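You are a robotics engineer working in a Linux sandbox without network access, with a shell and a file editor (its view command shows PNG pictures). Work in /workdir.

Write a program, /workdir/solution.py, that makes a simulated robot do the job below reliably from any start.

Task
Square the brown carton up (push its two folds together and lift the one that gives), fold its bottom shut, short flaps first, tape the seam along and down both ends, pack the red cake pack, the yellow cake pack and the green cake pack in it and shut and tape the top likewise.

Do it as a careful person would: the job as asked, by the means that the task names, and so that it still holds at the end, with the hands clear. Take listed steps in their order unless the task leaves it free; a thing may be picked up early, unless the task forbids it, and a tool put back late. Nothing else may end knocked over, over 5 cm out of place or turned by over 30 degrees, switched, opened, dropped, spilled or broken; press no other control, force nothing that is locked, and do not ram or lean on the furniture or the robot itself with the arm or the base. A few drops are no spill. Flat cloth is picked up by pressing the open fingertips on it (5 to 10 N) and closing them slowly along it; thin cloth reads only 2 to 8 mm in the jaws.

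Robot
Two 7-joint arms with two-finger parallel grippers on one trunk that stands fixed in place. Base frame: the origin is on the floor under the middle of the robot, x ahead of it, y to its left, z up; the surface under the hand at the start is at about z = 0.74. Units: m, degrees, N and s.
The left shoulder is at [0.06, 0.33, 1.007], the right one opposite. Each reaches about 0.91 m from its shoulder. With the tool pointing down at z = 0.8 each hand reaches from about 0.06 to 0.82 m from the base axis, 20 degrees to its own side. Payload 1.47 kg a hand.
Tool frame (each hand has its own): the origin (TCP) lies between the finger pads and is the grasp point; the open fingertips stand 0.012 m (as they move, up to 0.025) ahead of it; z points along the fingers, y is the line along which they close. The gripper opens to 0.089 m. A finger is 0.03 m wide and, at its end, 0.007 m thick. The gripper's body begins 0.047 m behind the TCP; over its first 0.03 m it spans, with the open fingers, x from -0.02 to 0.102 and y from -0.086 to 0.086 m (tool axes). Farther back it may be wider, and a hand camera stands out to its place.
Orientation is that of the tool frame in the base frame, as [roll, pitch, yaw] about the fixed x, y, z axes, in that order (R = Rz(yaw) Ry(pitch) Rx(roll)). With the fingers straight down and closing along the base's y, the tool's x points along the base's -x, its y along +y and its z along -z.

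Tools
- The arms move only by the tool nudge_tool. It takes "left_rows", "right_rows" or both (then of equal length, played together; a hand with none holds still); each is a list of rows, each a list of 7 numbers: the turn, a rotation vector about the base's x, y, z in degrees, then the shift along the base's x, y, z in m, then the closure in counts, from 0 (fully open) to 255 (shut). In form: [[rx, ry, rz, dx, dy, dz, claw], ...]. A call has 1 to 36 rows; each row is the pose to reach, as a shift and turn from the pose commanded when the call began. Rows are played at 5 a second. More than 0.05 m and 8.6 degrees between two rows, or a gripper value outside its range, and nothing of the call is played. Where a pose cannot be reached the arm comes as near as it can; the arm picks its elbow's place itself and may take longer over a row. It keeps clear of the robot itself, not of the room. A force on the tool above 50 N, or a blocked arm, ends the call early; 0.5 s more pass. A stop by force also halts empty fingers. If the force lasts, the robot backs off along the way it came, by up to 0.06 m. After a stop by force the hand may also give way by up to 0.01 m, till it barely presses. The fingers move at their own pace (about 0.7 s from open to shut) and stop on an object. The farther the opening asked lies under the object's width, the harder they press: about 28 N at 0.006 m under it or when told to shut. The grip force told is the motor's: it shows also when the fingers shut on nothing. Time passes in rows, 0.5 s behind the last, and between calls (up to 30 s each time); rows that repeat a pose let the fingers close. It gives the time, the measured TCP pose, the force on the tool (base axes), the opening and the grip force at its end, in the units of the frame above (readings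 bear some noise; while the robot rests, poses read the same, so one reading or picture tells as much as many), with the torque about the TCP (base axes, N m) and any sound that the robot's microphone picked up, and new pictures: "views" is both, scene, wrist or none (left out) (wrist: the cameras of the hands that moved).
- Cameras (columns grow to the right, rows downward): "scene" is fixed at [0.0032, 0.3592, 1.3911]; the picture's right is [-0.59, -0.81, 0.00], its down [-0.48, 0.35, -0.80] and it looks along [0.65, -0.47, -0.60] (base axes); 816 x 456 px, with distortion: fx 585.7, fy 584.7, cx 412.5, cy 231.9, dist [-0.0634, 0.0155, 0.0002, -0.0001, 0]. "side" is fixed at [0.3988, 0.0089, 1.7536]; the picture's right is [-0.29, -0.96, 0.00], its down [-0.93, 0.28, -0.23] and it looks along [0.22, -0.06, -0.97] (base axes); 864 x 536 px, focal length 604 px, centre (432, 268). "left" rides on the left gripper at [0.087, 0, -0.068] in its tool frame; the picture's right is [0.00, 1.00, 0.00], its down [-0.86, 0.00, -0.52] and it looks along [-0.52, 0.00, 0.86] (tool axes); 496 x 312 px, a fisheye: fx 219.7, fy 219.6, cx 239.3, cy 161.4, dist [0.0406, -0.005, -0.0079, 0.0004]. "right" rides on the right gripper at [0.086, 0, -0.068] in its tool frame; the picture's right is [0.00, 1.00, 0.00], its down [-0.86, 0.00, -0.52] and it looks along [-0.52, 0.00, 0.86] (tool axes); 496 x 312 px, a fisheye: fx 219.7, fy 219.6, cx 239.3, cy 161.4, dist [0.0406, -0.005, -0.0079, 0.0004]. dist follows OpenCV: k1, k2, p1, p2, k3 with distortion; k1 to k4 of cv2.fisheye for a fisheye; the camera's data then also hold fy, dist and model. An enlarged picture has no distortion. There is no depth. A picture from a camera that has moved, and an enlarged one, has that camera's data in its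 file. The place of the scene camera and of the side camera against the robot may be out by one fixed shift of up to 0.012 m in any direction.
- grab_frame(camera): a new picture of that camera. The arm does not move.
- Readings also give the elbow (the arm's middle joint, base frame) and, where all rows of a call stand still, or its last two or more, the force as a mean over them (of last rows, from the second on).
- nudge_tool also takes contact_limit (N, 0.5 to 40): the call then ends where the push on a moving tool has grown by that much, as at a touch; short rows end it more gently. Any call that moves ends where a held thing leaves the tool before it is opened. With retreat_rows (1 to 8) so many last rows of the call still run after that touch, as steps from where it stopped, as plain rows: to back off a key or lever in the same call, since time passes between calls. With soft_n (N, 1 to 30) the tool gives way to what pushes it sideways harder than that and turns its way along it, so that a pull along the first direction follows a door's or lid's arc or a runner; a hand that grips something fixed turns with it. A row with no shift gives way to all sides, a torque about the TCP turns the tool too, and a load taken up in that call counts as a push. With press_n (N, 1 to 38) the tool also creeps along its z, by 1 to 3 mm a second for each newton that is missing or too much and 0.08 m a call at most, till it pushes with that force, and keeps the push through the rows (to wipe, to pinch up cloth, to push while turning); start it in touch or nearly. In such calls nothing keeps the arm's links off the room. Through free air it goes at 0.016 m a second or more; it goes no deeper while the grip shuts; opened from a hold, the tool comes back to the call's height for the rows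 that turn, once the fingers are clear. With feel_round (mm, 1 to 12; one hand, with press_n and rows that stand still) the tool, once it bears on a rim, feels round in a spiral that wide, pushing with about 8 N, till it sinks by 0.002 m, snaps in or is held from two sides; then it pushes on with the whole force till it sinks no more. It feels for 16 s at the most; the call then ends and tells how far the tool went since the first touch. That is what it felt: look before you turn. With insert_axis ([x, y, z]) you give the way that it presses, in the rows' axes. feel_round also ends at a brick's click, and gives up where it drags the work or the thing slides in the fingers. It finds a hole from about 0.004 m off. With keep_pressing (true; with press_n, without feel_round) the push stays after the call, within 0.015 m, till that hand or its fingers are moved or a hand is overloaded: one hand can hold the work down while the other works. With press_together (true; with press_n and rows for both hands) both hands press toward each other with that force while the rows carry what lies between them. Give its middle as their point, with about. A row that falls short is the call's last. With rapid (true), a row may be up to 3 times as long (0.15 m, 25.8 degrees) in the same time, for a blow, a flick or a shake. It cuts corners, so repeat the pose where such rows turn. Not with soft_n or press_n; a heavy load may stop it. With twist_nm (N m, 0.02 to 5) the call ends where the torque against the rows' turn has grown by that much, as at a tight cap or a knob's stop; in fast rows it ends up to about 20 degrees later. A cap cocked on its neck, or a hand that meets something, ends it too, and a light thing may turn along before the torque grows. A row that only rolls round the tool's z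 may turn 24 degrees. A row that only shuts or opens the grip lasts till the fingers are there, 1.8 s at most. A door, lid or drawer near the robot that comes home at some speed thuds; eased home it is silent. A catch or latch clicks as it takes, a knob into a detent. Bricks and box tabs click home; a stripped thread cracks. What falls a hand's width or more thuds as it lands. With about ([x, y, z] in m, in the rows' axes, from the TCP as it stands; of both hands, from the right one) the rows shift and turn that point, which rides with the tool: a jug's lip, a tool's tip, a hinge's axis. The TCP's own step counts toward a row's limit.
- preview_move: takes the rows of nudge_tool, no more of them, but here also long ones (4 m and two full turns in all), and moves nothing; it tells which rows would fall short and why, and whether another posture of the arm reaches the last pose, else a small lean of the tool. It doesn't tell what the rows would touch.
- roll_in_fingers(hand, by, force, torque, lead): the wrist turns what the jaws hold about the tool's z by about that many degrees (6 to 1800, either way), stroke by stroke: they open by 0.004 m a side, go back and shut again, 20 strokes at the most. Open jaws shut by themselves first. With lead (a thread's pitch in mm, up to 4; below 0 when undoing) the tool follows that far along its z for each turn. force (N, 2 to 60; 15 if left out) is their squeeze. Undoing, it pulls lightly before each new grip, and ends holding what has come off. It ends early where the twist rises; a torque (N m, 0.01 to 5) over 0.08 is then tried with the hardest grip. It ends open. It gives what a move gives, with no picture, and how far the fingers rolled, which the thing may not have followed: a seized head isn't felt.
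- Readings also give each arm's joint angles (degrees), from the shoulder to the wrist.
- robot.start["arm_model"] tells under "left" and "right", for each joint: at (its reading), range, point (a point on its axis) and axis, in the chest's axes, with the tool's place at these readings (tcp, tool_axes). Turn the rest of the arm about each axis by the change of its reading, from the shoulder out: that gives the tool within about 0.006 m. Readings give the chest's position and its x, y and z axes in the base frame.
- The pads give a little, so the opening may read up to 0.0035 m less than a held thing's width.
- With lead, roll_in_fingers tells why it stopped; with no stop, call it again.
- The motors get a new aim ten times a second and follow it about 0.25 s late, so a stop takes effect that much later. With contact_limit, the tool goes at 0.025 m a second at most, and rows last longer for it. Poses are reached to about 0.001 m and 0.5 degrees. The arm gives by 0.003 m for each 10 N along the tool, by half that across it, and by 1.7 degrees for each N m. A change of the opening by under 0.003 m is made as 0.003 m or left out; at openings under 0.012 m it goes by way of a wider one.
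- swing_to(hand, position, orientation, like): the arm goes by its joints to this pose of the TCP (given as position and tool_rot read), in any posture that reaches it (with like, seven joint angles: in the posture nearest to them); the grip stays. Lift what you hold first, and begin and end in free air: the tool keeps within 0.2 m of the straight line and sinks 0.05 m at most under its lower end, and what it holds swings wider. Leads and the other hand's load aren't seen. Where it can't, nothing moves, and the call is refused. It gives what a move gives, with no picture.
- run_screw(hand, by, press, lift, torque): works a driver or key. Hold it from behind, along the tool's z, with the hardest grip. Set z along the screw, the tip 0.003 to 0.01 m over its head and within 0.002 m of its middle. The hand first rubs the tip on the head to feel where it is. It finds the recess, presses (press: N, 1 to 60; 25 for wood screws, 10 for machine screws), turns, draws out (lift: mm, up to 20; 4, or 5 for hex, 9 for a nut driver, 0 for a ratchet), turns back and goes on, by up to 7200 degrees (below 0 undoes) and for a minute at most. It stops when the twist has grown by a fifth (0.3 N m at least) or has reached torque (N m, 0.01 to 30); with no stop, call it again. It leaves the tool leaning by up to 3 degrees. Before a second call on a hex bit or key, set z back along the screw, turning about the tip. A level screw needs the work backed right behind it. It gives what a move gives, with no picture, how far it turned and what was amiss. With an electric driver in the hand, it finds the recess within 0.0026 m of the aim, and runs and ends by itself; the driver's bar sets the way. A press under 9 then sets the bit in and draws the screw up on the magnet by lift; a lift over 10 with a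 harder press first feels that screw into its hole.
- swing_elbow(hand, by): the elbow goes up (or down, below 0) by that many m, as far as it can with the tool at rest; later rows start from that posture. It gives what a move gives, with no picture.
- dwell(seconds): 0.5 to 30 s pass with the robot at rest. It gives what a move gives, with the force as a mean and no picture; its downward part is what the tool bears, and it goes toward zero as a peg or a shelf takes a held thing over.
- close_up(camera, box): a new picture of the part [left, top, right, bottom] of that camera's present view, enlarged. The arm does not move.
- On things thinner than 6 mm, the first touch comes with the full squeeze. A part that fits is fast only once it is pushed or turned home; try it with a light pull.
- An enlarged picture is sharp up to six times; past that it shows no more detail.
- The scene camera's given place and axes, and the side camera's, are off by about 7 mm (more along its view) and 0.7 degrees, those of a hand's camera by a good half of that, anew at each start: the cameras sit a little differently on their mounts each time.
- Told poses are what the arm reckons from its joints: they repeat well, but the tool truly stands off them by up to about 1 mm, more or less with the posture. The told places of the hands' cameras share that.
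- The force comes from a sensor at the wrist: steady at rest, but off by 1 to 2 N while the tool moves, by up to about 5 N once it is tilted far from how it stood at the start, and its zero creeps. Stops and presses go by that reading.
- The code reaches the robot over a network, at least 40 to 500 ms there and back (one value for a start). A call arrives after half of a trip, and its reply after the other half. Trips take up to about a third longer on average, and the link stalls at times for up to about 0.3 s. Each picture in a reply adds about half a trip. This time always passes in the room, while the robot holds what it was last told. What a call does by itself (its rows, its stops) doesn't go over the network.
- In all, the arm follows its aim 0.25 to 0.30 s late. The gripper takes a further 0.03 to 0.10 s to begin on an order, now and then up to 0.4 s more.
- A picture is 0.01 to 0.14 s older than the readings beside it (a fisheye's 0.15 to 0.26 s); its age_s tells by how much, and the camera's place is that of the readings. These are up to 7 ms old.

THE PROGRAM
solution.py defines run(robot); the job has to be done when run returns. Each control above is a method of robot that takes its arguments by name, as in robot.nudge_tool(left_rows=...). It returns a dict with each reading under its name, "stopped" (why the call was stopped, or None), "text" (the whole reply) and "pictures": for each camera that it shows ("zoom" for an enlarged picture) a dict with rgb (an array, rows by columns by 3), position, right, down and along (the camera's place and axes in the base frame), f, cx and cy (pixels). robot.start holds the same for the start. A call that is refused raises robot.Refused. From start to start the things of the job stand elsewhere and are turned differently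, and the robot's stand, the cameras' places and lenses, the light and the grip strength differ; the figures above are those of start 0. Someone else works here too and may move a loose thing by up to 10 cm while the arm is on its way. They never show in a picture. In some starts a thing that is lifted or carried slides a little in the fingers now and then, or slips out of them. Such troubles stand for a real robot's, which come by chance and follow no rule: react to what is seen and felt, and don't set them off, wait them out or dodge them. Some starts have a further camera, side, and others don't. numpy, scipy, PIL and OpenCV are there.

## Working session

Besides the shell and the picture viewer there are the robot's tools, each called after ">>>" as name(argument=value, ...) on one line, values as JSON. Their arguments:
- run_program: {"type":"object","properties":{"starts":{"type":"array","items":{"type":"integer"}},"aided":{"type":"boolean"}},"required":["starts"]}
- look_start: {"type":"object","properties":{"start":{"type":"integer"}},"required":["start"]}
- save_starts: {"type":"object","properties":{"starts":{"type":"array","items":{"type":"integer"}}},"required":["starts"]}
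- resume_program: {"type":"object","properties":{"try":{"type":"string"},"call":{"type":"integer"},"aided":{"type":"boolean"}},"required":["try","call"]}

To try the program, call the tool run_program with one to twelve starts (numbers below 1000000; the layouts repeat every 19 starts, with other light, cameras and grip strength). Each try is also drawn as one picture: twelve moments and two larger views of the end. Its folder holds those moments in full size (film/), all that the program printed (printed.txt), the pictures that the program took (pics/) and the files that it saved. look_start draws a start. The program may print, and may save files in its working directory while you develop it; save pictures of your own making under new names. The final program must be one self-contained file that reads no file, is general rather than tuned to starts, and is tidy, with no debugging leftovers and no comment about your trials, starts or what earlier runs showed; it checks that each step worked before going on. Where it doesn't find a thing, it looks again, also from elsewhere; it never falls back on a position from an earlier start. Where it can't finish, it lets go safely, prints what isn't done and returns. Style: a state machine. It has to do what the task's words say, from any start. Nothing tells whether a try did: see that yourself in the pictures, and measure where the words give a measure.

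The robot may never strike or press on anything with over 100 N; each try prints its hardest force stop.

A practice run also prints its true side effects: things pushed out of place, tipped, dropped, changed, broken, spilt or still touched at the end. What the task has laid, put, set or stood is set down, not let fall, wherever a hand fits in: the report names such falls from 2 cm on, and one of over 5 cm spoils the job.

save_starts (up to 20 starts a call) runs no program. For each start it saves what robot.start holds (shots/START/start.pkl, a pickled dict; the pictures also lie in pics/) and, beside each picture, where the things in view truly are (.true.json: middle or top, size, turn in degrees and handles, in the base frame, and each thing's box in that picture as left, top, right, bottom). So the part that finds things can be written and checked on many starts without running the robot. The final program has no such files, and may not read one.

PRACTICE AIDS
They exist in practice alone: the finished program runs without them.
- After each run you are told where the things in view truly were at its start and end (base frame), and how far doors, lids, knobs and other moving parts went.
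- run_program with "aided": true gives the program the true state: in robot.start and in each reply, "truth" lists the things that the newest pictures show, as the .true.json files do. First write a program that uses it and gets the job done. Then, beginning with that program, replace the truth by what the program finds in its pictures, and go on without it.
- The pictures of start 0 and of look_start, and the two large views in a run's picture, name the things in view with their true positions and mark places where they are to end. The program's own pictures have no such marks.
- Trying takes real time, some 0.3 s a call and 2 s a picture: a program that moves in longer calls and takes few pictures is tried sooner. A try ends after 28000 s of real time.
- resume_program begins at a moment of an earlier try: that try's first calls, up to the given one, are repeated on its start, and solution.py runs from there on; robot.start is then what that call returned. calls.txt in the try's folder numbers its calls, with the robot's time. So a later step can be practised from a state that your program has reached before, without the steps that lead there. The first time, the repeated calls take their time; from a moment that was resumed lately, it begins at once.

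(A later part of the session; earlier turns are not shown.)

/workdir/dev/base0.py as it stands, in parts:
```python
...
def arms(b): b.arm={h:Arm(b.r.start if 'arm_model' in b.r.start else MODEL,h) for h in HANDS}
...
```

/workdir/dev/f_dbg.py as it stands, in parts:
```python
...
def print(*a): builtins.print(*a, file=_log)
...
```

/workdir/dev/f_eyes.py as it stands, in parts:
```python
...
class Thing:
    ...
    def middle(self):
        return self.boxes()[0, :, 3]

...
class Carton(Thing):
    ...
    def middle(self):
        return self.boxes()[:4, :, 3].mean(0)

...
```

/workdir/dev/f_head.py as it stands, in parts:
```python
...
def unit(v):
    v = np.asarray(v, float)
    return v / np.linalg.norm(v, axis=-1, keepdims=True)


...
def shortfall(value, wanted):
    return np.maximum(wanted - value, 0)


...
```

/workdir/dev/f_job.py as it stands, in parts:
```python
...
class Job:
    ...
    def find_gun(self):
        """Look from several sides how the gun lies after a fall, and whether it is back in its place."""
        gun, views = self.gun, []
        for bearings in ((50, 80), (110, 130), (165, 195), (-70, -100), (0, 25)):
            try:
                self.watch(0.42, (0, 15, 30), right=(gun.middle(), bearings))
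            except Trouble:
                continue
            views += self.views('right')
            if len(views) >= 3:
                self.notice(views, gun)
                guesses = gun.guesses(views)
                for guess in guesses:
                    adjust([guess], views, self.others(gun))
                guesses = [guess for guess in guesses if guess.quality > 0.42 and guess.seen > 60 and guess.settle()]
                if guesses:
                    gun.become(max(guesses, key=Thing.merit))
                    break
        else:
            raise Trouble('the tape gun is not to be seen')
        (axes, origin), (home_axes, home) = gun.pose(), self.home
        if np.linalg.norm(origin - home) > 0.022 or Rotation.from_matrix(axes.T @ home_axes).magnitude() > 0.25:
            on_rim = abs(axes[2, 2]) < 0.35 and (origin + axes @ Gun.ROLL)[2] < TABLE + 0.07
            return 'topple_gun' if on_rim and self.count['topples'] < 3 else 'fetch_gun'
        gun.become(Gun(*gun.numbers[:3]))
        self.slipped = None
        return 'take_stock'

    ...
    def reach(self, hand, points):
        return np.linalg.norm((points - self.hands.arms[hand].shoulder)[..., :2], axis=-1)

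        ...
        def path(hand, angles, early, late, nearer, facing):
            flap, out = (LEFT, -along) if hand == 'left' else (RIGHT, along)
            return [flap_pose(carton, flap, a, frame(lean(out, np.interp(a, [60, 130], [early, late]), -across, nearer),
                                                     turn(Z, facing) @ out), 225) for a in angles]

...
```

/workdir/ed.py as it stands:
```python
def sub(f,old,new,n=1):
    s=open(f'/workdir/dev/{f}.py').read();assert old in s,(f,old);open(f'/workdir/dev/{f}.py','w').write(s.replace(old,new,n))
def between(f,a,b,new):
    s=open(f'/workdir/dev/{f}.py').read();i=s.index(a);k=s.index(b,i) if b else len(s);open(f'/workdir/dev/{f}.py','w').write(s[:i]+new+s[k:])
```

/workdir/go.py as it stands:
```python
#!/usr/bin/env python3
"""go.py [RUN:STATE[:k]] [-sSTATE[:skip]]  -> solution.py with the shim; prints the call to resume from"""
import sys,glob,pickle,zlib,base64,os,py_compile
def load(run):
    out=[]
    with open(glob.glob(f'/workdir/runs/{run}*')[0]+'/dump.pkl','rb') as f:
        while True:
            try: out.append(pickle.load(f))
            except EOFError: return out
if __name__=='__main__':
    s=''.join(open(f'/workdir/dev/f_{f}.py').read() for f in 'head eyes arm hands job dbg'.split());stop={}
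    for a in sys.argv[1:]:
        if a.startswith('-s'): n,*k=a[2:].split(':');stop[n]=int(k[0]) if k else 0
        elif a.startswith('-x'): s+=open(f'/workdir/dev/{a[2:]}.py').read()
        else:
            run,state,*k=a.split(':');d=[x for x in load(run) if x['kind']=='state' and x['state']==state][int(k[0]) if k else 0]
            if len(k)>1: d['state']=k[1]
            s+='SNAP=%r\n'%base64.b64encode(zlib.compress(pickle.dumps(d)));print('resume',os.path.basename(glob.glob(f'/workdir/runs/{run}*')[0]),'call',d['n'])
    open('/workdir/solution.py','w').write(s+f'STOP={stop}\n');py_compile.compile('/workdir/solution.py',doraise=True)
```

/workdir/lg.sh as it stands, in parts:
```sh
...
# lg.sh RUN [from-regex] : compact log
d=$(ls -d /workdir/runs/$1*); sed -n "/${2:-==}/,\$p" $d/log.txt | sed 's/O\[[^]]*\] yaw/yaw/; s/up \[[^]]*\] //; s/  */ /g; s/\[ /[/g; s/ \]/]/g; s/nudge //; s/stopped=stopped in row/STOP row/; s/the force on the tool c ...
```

```bash
cd /workdir; export OMP_NUM_THREADS=1; awk '/== take_gun/,0' runs/052_start18/log.txt | grep -v "fit [ryg]" | sed 's/ nudge//; s/red\[.*tape/ tape/; s/the commanded pose.*//' | cut -c1-175 | head -70; grep -n "class Gun" -A75 dev/f_eyes.py
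```

```text
== take_gun call 228 t=410 cpu=47
      [229] swing right [ 32.  21. -19.  79.   9.  71. -13.] -> [ 30.  13. -21.  80.   7.  78. -16.] 1.3s gaps 0.079 0.015 
      [232] t=417 R[ 0.591 -0.328  1.128] F[-0.6 -0.1 -0.1] w0.0888 g0 
      [235] t=422 L[ 0.475 -0.127  1.128] F[-0.1  0.2  0. ] w0.0888 g0 
   true [237, 238] C[ 0.581 -0.197  0.866] O[ 0.581 -0.195] yaw -64.9 up [ 0. -1. -0.] tilt 0.0 th 88.5 bb=53 bt=2 fb=53 ft=2 lb=88 rb=88 red[0.548, 0.057, 0.759]66 yellow[0.7
   fit Gun[ 0.68 -0.54][0.481 0.    0.    0.   ] q0.85/87
   fit Carton[ 0.582 -0.198][-64.7  91.1  87.   87.   53.9  53. ] q0.87/317
   true [241] C[ 0.581 -0.197  0.866] O[ 0.58  -0.195] yaw -64.9 up [-0. -1. -0.] tilt 0.0 th 88.5 bb=53 bt=2 fb=53 ft=2 lb=88 rb=88 red[0.548, 0.057, 0.759]66 yellow[0.725, 0
   fit Carton[ 0.584 -0.199][-64.4  91.8  87.   87.   36.8  52.9] q0.62/73
   fit Gun[ 0.681 -0.542][1.168 0.    0.    0.   ] q0.86/118
    plan left (0.08, -40, 60, 180) [0.4 1.5 1.5 1.5] [-21.  61.  69.  81.   6.  52. -84.]
    plan left (0.075, 45, 1) [1.5 1.5 1.1 1.5] [  48.   38.  -29.   64. -124.  -53.  -59.]
      [245] t=443 R[ 0.606 -0.561  0.87 ] F[-0.4 -0.9  0.4] w0.0676 g0 
   true [247] C[ 0.581 -0.197  0.866] O[ 0.581 -0.195] yaw -64.9 up [ 0. -1. -0.] tilt 0.0 th 88.5 bb=53 fb=53 ft=2 lb=88 rb=88 red[0.548, 0.057, 0.759]66 yellow[0.725, 0.021,
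   fit Gun[ 0.681 -0.543][1.379 0.    0.    0.   ] q0.68/131
      [248] t=447 R[ 0.606 -0.561  0.825] F[-0.5 -0.9  0.6] w0.0676 g0 
      [249] t=450 R[ 0.606 -0.561  0.769] F[-0.3 -0.9  0.3] w0.0676 g0 
      [250] t=452 R[ 0.606 -0.562  0.77 ] F[ 0.3 -1.6  1.1] w0.0221 g28 
      [251] t=454 R[ 0.605 -0.561  0.815] F[-0.4 -0.8 -3.8] w0.0221 g28 
== tape call 251 t=454 cpu=57
   true [253] C[ 0.581 -0.197  0.866] O[ 0.581 -0.195] yaw -64.9 up [ 0. -1. -0.] tilt 0.0 th 88.5 bb=53 bt=2 fb=53 ft=2 lb=88 rb=88 red[0.548, 0.057, 0.759]66 yellow[0.725, 0
   feel [ 0.     0.003 -2.05   0.002] q0.80/81
    plan left (0.08, -40, 60, 180) [0.4 1.5 1.5 1.5] [-21.  61.  69.  81.   6.  52. -84.]
    plan left (0.075, 35, -1) [0.3 1.1 1.5 1.5] [ -2.  21.  47. 101.  -2.  32. -24.]
      [257] swing t=464 R[ 0.583 -0.575  0.841] F[-0.3 -0.6  0.6] w0.0000 g22 stopped=stopped (right hand): the held thing left the tool; 
      [257] swing right [-34.  36.  -7. 120. -65. -36.  33.] -> [-29.  31. -24. 123. -74. -53. -26.] 2.3s gaps 0.040 0.330 GOT [-33.  34. -14. 123. -67. -44.   5.]
tape: stopped (right hand): the held thing left the tool; 
== recover call 257 t=464 cpu=59
      [258] t=468 R[ 0.571 -0.576  1.046] F[-0.1 -0.8  0.3] w0.0000 g23 
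== find_gun call 258 t=468 cpu=59
      [261] swing right [ -28.   14.  -21.  103. -114.  -46.   62.] -> [ 65.   4. -96.  79. -49.  39.  53.] 4.9s gaps 0.231 0.337 GOT [ 64.   5. -97.  79. -46.  37.  52.]
      [263] swing right [ 64.   5. -97.  79. -46.  37.  52.] -> [ 130.  -38. -139.   47.  -24.  101.   59.] 3.3s gaps 0.285 0.338 GOT [ 128.  -40. -134.   47.  -28.  101.   60
      [264] t=478 R[ 0.585 -0.643  1.098] F[-0.6 -0.2 -0.1] w0.0888 g0 
   true [266] C[ 0.581 -0.197  0.866] O[ 0.581 -0.195] yaw -64.9 up [ 0. -1. -0.] tilt 0.0 th 88.5 bb=53 bt=2 fb=53 ft=2 lb=88 rb=88 red[0.548, 0.057, 0.759]66 yellow[0.725, 0
      [267] swing right [ 128.  -40. -134.   47.  -28.  101.   60.] -> [ 101.  -24. -136.   76.   -2.   86.   92.] 2.3s gaps 0.289 0.340 GOT [  98.  -25. -131.   76.   -4.   8
   true [269] C[ 0.581 -0.197  0.866] O[ 0.581 -0.195] yaw -64.9 up [ 0. -1. -0.] tilt 0.0 th 88.5 bb=53 bt=2 fb=53 ft=2 lb=88 rb=88 red[0.548, 0.057, 0.759]66 yellow[0.725, 0
      [270] swing right [  98.  -25. -131.   76.   -4.   85.   94.] -> [  84.    8. -131.  107.   20.   71.  113.] 2.1s gaps 0.289 0.353 GOT [  77.    9. -125.  107.   22.   7
   true [272] C[ 0.581 -0.197  0.866] O[ 0.581 -0.195] yaw -64.9 up [ 0. -1. -0.] tilt 0.0 th 88.5 bb=53 bt=2 fb=53 ft=2 lb=88 rb=88 red[0.548, 0.057, 0.759]66 yellow[0.725, 0
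   fit Carton[ 0.583 -0.198][-64.2  91.2  87.   87.   53.9  54.9] q0.79/262
   fallen Gun[ 0.658 -0.569][ 15.422  -2.217 361.217   0.002] q0.81/377
== fetch_gun call 272 t=487 cpu=63
      [279] t=503 R[ 0.59  -0.606  0.869] F[-0.2 -0.7  0.2] w0.0676 g0 
   true [281] C[ 0.581 -0.197  0.866] O[ 0.58  -0.195] yaw -64.9 up [-0. -1. -0.] tilt 0.0 th 88.5 bb=53 bt=2 fb=53 ft=2 lb=88 rb=88 red[0.548, 0.057, 0.759]66 yellow[0.725, 0
   fit Gun[ 0.657 -0.57 ][ 15.513  -2.217 361.217   0.002] q0.70/135
      [282] t=506 R[ 0.591 -0.605  0.824] F[-0.1 -0.6  0.5] w0.0676 g0 
      [283] t=510 R[ 0.591 -0.605  0.77 ] F[-0.7 -0.5  1.7] w0.0676 g0 
      [284] t=511 R[ 0.59  -0.606  0.77 ] F[-0.9 -0.5  2.8] w0.0221 g28 
      [285] t=513 R[ 0.59  -0.606  0.814] F[-0.1 -0.7 -4. ] w0.0221 g28 
   true [289] C[ 0.581 -0.197  0.866] O[ 0.581 -0.195] yaw -64.9 up [ 0. -1. -0.] tilt 0.0 th 88.5 bb=53 bt=2 fb=53 ft=2 lb=88 rb=88 red[0.548, 0.057, 0.759]66 yellow[0.725, 0
   feel [0.    0.003 0.595 0.001] q0.84/81
      [290] t=522 R[ 0.607 -0.563  0.791] F[ 0.8 -1.9  2.7] w0.0221 g28 
      [291] t=523 R[ 0.606 -0.562  0.791] F[ 0.  -1.2 -1.1] w0.0221 g28 stopped=stopped in row 2 (right hand): the force on the tool changed by as much as was asked; 
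      [292] t=524 R[ 0.607 -0.561  0.791] F[-0.3 -0.8  0.3] w0.0464 g0 
      [293] t=526 R[ 0.606 -0.561  0.891] F[-0.3 -0.9  0.4] w0.0468 g0 
== find_gun call 293 t=526 cpu=67
      [298] t=535 R[ 0.601 -0.611  1.098] F[-0.5 -0.3  0. ] w0.0888 g0 
   true [300] C[ 0.581 -0.197  0.866] O[ 0.581 -0.195] yaw -64.9 up [ 0. -1. -0.] tilt 0.0 th 88.5 bb=53 bt=2 fb=53 ft=2 lb=88 rb=88 red[0.548, 0.057, 0.759]66 yellow[0.725, 0
   true [303] C[ 0.581 -0.197  0.866] O[ 0.581 -0.195] yaw -64.9 up [ 0. -1. -0.] tilt 0.0 th 88.5 bb=53 bt=2 fb=53 ft=2 lb=88 rb=88 red[0.548, 0.057, 0.759]66 yellow[0.725, 0
   true [307] C[ 0.581 -0.197  0.866] O[ 0.581 -0.195] yaw -64.9 up [ 0. -1. -0.] tilt 0.0 th 88.5 bb=53 bt=2 fb=53 ft=2 lb=88 rb=88 red[0.548, 0.057, 0.759]66 yellow[0.725, 0
   fit Carton[ 0.583 -0.198][-64.6  90.7  87.   87.   54.5  54.6] q0.81/324
== take_stock call 307 t=544 cpu=71
   true [313, 314] C[ 0.581 -0.197  0.866] O[ 0.581 -0.195] yaw -64.9 up [ 0. -1. -0.] tilt 0.0 th 88.5 bb=53 bt=2 fb=53 ft=2 lb=88 rb=88 red[0.548, 0.057, 0.759]66 yellow[0.7
   fit Gun[ 0.677 -0.541][-0.165  0.     0.     0.   ] q0.81/90
   fit Carton[ 0.582 -0.198][-64.6  91.4  87.   87.1  54.6  53.6] q0.88/324
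== take_gun call 314 t=557 cpu=78
   true [316, 317] C[ 0.581 -0.197  0.866] O[ 0.581 -0.195] yaw -64.9 up [ 0. -1. -0.] tilt 0.0 th 88.5 bb=53 bt=2 fb=53 ft=2 lb=88 rb=88 red[0.548, 0.057, 0.759]66 yellow[0.7
   fit Gun[ 0.677 -0.541][-0.11  0.    0.    0.  ] q0.79/94
   fit Carton[ 0.582 -0.198][-64.6  91.5  87.   87.2  54.7  53.4] q0.88/324
   true [320] C[ 0.581 -0.197  0.866] O[ 0.58  -0.195] yaw -64.9 up [-0. -1. -0.] tilt 0.0 th 88.5 bb=53 bt=2 fb=53 ft=2 lb=88 rb=88 red[0.548, 0.057, 0.759]66 yellow[0.725, 0
   fit Carton[ 0.584 -0.2  ][-63.9  92.1  87.   87.2  39.1  55. ] q0.58/72
336:class Gun(Thing):
337-    """The tape gun: x runs along the handle toward the roller, z along the roll's axle, away from the side plate.
338-
339-    It belongs on that plate. Its last three numbers count only after a fall: its pitch, its roll, how far it is raised."""
340-    name, yaws, period = 'tape gun', np.arange(-180, 180, 6), 360
341-    HANDLE, ROLL, ROLLER = np.array([[-0.0915, -0.0175, 0.029], [0.033, 0.01, 0.029], [0.140, -0.049, 0.029]])
342-    NOSE = ROLLER + 0.012 * X
343-    ROLLER_RADIUS = 0.014
344-
345-    def __init__(self, x, y, yaw, *tumble):
346-        self.spread = np.array([0.05, 0.05, 20, *((15, 15, 0.03) if tumble else (0, 0, 0))])
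347-        self.tolerance = 0.018 if tumble else 0.007
348-        super().__init__(x, y, yaw, *(tumble or (0, 0, 0)))
349-        self.marks = self.marks[(self.marks[:, 0] == 0) | (self.marks[:, 1] != 0)]  # of the discs, only the rims
350-
351-    def pose(self):
352-        x, y, yaw, pitch, roll, rise = self.numbers
353-        axes = turn(Z, yaw) @ turn(Y, pitch) @ turn(X, roll)
354-        return axes, [x, y, TABLE + rise] + self.ROLL[2] * (Z - axes[:, 2])
355-
356-    def balls(self):
357-        return np.array([*((*(self.ROLL + 0.028 * heading(a)), 0.031) for a in range(0, 360, 60)),
358-                         (0.14, -0.049, 0.042, 0.016), (0.14, -0.049, 0.016, 0.016), (0.105, -0.03, 0.029, 0.028),
359-                         (-0.14, -0.0175, 0.029, 0.018), (-0.11, -0.0175, 0.029, 0.018)])
360-
361-    @staticmethod
362-    @functools.cache
363-    def parts():
364-        return [('blue', box(Gun.HANDLE + 0.0025 * X, EYE, [0.128, 0.022, 0.028])),
365-                *((f'blue hub {s}', b) for s in (-1, 1) for b in disc(Gun.ROLL + s * 0.0248 * Z, 0.0365, 0.002)),
366-                *(('tape', b) for b in disc(Gun.ROLL, 0.053, 0.0496)),
367-                ('', box([0.115, -0.042, 0.027], EYE, [0.078, 0.042, 0.05])),
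368-                ('', box([0.012, -0.011, 0.001], EYE, [0.105, 0.064, 0.002])),
369-                ('', box([0.085, -0.028, 0.001], turn(Z, -44), [0.1, 0.04, 0.002]))]
370-
371-    def pattern(self):
372-        return [('blue', 0.04, (-0.15, -0.03, -0.029, -0.006), 1), ('blue', 0.053, (0.005, 0.061, -0.018, 0.038), 1),
373-                ('tape', 0.053, (-0.02, 0.086, -0.043, 0.063), 1)]
374-
375-    def bulk(self):
376-        return placed([self.parts()[0][1], box([0.067, 0, 0.029], EYE, [0.174, 0.125, 0.058])], *self.pose())
377-
378-    def settle(self):
379-        """Bring a fallen gun that seems to lie about on the table exactly onto it, and tell whether it can lie as it seems."""
380-        lowest = corners(self.boxes())[:, 2].min() - TABLE
381-        if abs(lowest) < 0.02:
382-            self.numbers[5] -= lowest
383-        self.spread[3:] = 0
384-        return lowest > -0.02
385-
386-    def guesses(self, views, count=8):
387-        """Poses of any kind near to here that have the handle where all views show blue, and the roll in its place."""
388-        def share(kind, points):
389-            sums = sum(v.read(np.dstack([v.kinds[kind] * v.free, v.free]), points) for v in views)
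390-            return sums[..., 0] / np.maximum(sums[..., 1], 2)
391-
392-        grid = np.mgrid[-0.45:0.45:0.008, -0.45:0.45:0.008, 0.012:0.3:0.008].reshape(3, -1).T + [*self.numbers[:2], TABLE]
393-        blue, chance = grid[share('blue', grid) > 0.6], np.random.default_rng(0)
394-        if not len(blue):
395-            return []
396-        ends = chance.choice(blue, (2, 40000))
397-        tail, head = ends[:, np.argsort(np.abs(np.linalg.norm(ends[1] - ends[0], axis=1) - 0.09))[:6000]]
398-        line = head - tail
399-        angles = np.column_stack([bearing(line.T), -bearing([np.hypot(*line.T[:2]), line[:, 2]]), 45 * chance.integers(8, size=len(line))])
400-        turns = Rotation.from_euler('ZYX', angles, degrees=True).as_matrix()
401-
402-        def at(points):
403-            return tail[:, None] + (np.array(points) - self.HANDLE + 0.052 * X) @ turns.transpose(0, 2, 1)
404-
405-        ring = at([self.ROLL + 0.043 * heading(a) for a in range(-20, 201, 44)])
406-        scores = (2 * share('blue', at([self.HANDLE + s * X for s in np.linspace(-0.055, 0.045, 6)])).mean(1)
407-                  - 0.5 * share('blue', at([self.HANDLE - 0.072 * X]))[:, 0] + share('tape', ring).mean(1)
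408-                  + 0.3 * share('pack', at([self.ROLLER]))[:, 0])
409-        scores -= 30 * shortfall(ring[..., 2].min(1), TABLE - 0.005)
410-        middles, found = at([self.ROLL * Z])[:, 0], []
411-        for _ in range(count):
```

```bash
cd /workdir; export OMP_NUM_THREADS=1; awk '/== take_gun call 314/,0' runs/052_start18/log.txt | grep -v "fit [rygC]" | sed 's/ nudge//; s/C\[.*green[^t]*/ /; s/the commanded pose.*//' | cut -c1-175 | sed -n 8,50p; python3 - <<'E'
import pickle,numpy as np
L=pickle.load(open('/workdir/v/layouts.pkl','rb'))
for i in range(19):
    W,t=L[i];t=t.reshape(-1,2);print(i,np.round(list(W.values())[4],2),np.round(list(W.values())[5],2),t.min(0).round(2),t.max(0).round(2))
E
```

```text
      [324] t=586 R[ 0.602 -0.561  0.87 ] F[-0.5 -1.   0.6] w0.0676 g0 
   true [326]  
   fit Gun[ 0.677 -0.543][0.978 0.    0.    0.   ] q0.66/120
      [327] t=589 R[ 0.603 -0.561  0.825] F[-0.4 -1.   0.5] w0.0676 g0 
      [328] t=592 R[ 0.603 -0.561  0.77 ] F[-0.2 -1.   0.5] w0.0676 g0 
      [329] t=594 R[ 0.602 -0.561  0.77 ] F[-0.3 -0.7  0.8] w0.0221 g28 
      [330] t=596 R[ 0.602 -0.561  0.814] F[-0.2 -1.1 -3.9] w0.0221 g28 
== tape call 330 t=596 cpu=88
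   true [332]  
   feel [ 0.     0.004 -2.556  0.001] q0.80/81
    plan left (0.08, -40, 60, 180) [0.4 1.5 1.5 1.5] [-19.  56.  63.  81.  14.  53. -88.]
    plan left (0.075, 35, -1) [0.3 1.  1.5 1.5] [  3.  19.  42. 101.   2.  32. -27.]
      [337] swing t=608 R[ 0.656 -0.574  0.922] F[-0.3 -0.9  0.6] w0.0000 g22 stopped=stopped (right hand): the held thing left the tool; 
      [337] swing right [-32.  36.  -9. 122. -63. -38.  31.] -> [-18.  41. -31.  91. -92. -52. -34.] 4.4s gaps 0.040 0.292 GOT [-19.  40. -30.  92. -92. -51. -28.]
tape: stopped (right hand): the held thing left the tool; 
== recover call 337 t=608 cpu=90
      [338] t=611 R[ 0.643 -0.575  1.043] F[-0.4 -0.8  0.2] w0.0000 g22 
== find_gun call 338 t=611 cpu=90
      [342] t=619 R[ 0.546 -0.664  1.074] F[-0.7 -0.4  0.2] w0.0888 g0 
   true [344]  
   true [351]  
find_gun: the tape gun is not to be seen
== recover call 351 t=631 cpu=90
== find_gun call 351 t=631 cpu=90
   true [358]  
   true [365]  
find_gun: the tape gun is not to be seen
== recover call 365 t=652 cpu=91
== find_gun call 365 t=652 cpu=91
   true [372]  
      [376] swing right [ 26.  26. -90. 107.  59.  76.  85.] -> [-62.  25.  75.  89. -54.  87. -84.] 8.1s gaps 0.084 0.176 GOT [-60.  23.  72.  89. -52.  86. -85.]
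   true [379]  
find_gun: the tape gun is not to be seen
== recover call 379 t=673 cpu=91
== find_gun call 379 t=673 cpu=91
   true [386]  
      [390] swing right [ 26.  26. -90. 107.  58.  75.  85.] -> [-62.  25.  75.  89. -54.  87. -84.] 7.9s gaps 0.084 0.176 GOT [-60.  23.  72.  88. -52.  86. -85.]
   true [393]  
find_gun: the tape gun is not to be seen
Not done: shutting and taping its bottom, packing the red pack, packing the yellow pack, packing the green pack, shutting and taping its top, seeing to what has slipped
== end call 393 t=694 cpu=91 Carton[ 0.582 -0.198][-64.6  91.5  87.   87.2  54.7  53.4] q0.88/324 red[   0.548    0.059 -114.338] q0.95/269 yellow[   0.726    0.023 -161.574] 
0 [ 0.69 -0.5  -0.07] [  0.83  -0.13 -84.2 ] [ 0.36 -0.84] [1.08 0.46]
1 [ 0.64 -0.57 20.45] [  0.85  -0.27 -84.2 ] [ 0.37 -0.88] [1.08 0.44]
2 [  0.6   -0.46 -18.46] [ 7.4000e-01  1.0000e-02 -1.0833e+02] [ 0.32 -0.75] [1.06 0.55]
3 [ 0.65 -0.58 -0.49] [  0.81  -0.15 -91.34] [ 0.32 -0.91] [1.02 0.4 ]
4 [ 0.76 -0.5  20.54] [ 8.600e-01 -6.000e-02 -9.085e+01] [ 0.42 -0.81] [1.14 0.5 ]
5 [ 0.47 -0.51 14.02] [ 7.700e-01 -3.000e-02 -9.408e+01] [ 0.28 -0.8 ] [1.01 0.5 ]
6 [  0.61  -0.46 -23.14] [  0.88  -0.22 -76.36] [ 0.42 -0.84] [1.14 0.44]
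7 [  0.61  -0.49 -16.16] [  0.85  -0.18 -89.33] [ 0.41 -0.82] [1.12 0.5 ]
8 [  0.63  -0.62 -26.44] [  0.75  -0.25 -94.33] [ 0.37 -0.88] [1.07 0.4 ]
9 [  0.69  -0.51 -16.97] [  0.85  -0.13 -86.53] [ 0.36 -0.83] [1.1 0.5]
10 [ 0.59 -0.49  9.44] [  0.8   -0.1  -95.16] [ 0.32 -0.86] [1.06 0.46]
11 [ 0.63 -0.6  18.39] [  0.81  -0.25 -93.94] [ 0.31 -0.91] [1.02 0.42]
12 [ 0.53 -0.59 -0.13] [  0.78  -0.26 -88.47] [ 0.32 -0.9 ] [1.05 0.4 ]
13 [ 0.68 -0.57  0.92] [  0.88  -0.23 -98.06] [ 0.41 -0.88] [1.12 0.4 ]
14 [ 0.67 -0.46 21.12] [   0.93   -0.2  -106.67] [ 0.46 -0.83] [1.18 0.5 ]
15 [ 0.66 -0.56 -1.4 ] [  0.8   -0.27 -89.52] [ 0.37 -0.84] [1.08 0.45]
16 [  0.58  -0.48 -14.1 ] [  0.83  -0.2  -91.06] [ 0.36 -0.85] [1.08 0.44]
17 [ 0.52 -0.44 18.9 ] [ 7.400e-01 -9.000e-02 -9.023e+01] [ 0.28 -0.8 ] [0.98 0.51]
18 [ 0.68 -0.54  0.85] [  0.88  -0.19 -88.21] [ 0.46 -0.86] [1.21 0.44]
```

```bash
cd /workdir; export OMP_NUM_THREADS=1; python3 - <<'E'
import sys; sys.path.insert(0,'/workdir')
from ed import *
sub('f_job',"""        gun, views = self.gun, []
""","""        gun, views = self.gun, []
        inward = unit((self.hands.arms['right'].shoulder - gun.middle()) * [1, 1, 0])
        target = gun.middle() + inward * shortfall(0.6, self.reach('right', gun.middle()))
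""")
sub('f_job',"right=(gun.middle(), bearings))\n            except","right=(target, bearings))\n            except")
E
./go.py 052_start18:find_gun:2 -sturn_over
```

```text
resume 052_start18 call 338
```

>>> resume_program(try="052_start18", call=338, aided=true)

```text
start 18: the program ran to its end; ended at 930 s after 185 calls; force stops 0; side effects: none; picture: runs/055_start18/film.png
truly, at the start (base frame, m): brown carton middle [0.613, -0.194, 0.742], turned -73.0 degrees; red cake pack middle [0.548, 0.057, 0.759], turned 66.0 degrees; brown carton inside top [0.575, -0.206, 0.823], turned -73.0 degrees; yellow cake pack middle [0.725, 0.021, 0.759], turned 19.0 degrees; green cake pack middle [0.701, 0.201, 0.759], turned -115.0 degrees; brown carton front bottom flap middle [0.53, -0.22, 0.742], turned to 0.0 degrees (shut 90.0, open 0.0); brown carton left bottom flap middle [0.527, -0.195, 0.748], turned to 0.0 degrees (shut 90.0, open 0.0); brown carton back bottom flap middle [0.578, -0.372, 0.751], turned to 0.0 degrees (shut 90.0, open 0.0); brown carton left wall middle [0.605, -0.17, 0.748], turned to 2.0 degrees (shut 90.0, open 0.0); brown carton back wall middle [0.66, -0.347, 0.751], turned to 178.0 degrees (shut 90.0, open 0.0); brown carton left top flap middle [0.684, -0.146, 0.748], turned to 0.0 degrees (shut 90.0, open 0.0); brown carton front top flap middle [0.695, -0.168, 0.742], turned to 0.0 degrees (shut 90.0, open 0.0); brown carton back top flap middle [0.743, -0.321, 0.751], turned to 0.0 degrees (shut 90.0, open 0.0); blue tape gun middle [0.677, -0.544, 0.769], turned 1.0 degrees
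truly, at the end (base frame, m): brown carton middle [0.509, -0.231, 0.866], turned -65.0 degrees; red cake pack middle [0.548, 0.057, 0.759], turned 66.0 degrees; brown carton inside top [0.583, -0.196, 0.906], turned -65.0 degrees; yellow cake pack middle [0.725, 0.021, 0.759], turned 19.0 degrees; green cake pack middle [0.701, 0.201, 0.759], turned -115.0 degrees; brown carton left bottom flap middle [0.554, -0.139, 0.908], turned to 90.0 degrees (shut 90.0, open 0.0); brown carton right bottom flap middle [0.613, -0.258, 0.908], turned to 90.0 degrees (shut 90.0, open 0.0); brown carton front bottom flap middle [0.545, -0.214, 0.912], turned to 90.3 degrees (shut 90.0, open 0.0); brown carton left wall middle [0.538, -0.101, 0.866], turned to 88.2 degrees (shut 90.0, open 0.0); brown carton back bottom flap middle [0.622, -0.183, 0.912], turned to 90.3 degrees (shut 90.0, open 0.0); brown carton right wall middle [0.629, -0.295, 0.866], turned to 88.2 degrees (shut 90.0, open 0.0); brown carton back wall middle [0.659, -0.165, 0.866], turned to 91.8 degrees (shut 90.0, open 0.0); brown carton left top flap middle [0.538, -0.101, 0.784], turned to 0.0 degrees (shut 90.0, open 0.0); brown carton right top flap middle [0.629, -0.295, 0.784], turned to -0.0 degrees (shut 90.0, open 0.0); brown carton front top flap middle [0.509, -0.231, 0.78], turned to 1.1 degrees (shut 90.0, open 0.0); brown carton back top flap middle [0.657, -0.166, 0.78], turned to 1.9 degrees (shut 90.0, open 0.0)
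truly, parts that move: brown carton front bottom flap turns from 90 (shut) to 0 (open) degrees: 0 at the start, 0 to 90.3 on the way, 90.3 at the end; brown carton left bottom flap turns from 90 (shut) to 0 (open) degrees: 0 at the start, 0 to 123.3 on the way, 90 at the end; brown carton back bottom flap turns from 90 (shut) to 0 (open) degrees: 0 at the start, 0 to 90.3 on the way, 90.3 at the end; brown carton left wall turns from 90 (shut) to 0 (open) degrees: 2 at the start, 2 to 135 on the way, 88.2 at the end; brown carton back wall turns from 90 (shut) to 0 (open) degrees: 178 at the start, 45 to 178 on the way, 91.8 at the end; brown carton left top flap turns from 90 (shut) to 0 (open) degrees: 0 at the start, 0 to 0 on the way, 0 at the end; brown carton front top flap turns from 90 (shut) to 0 (open) degrees: 0 at the start, -0.8 to 9.1 on the way, 1.1 at the end; brown carton back top flap turns from 90 (shut) to 0 (open) degrees: 0 at the start, -0.2 to 3.2 on the way, 1.9 at the end
```

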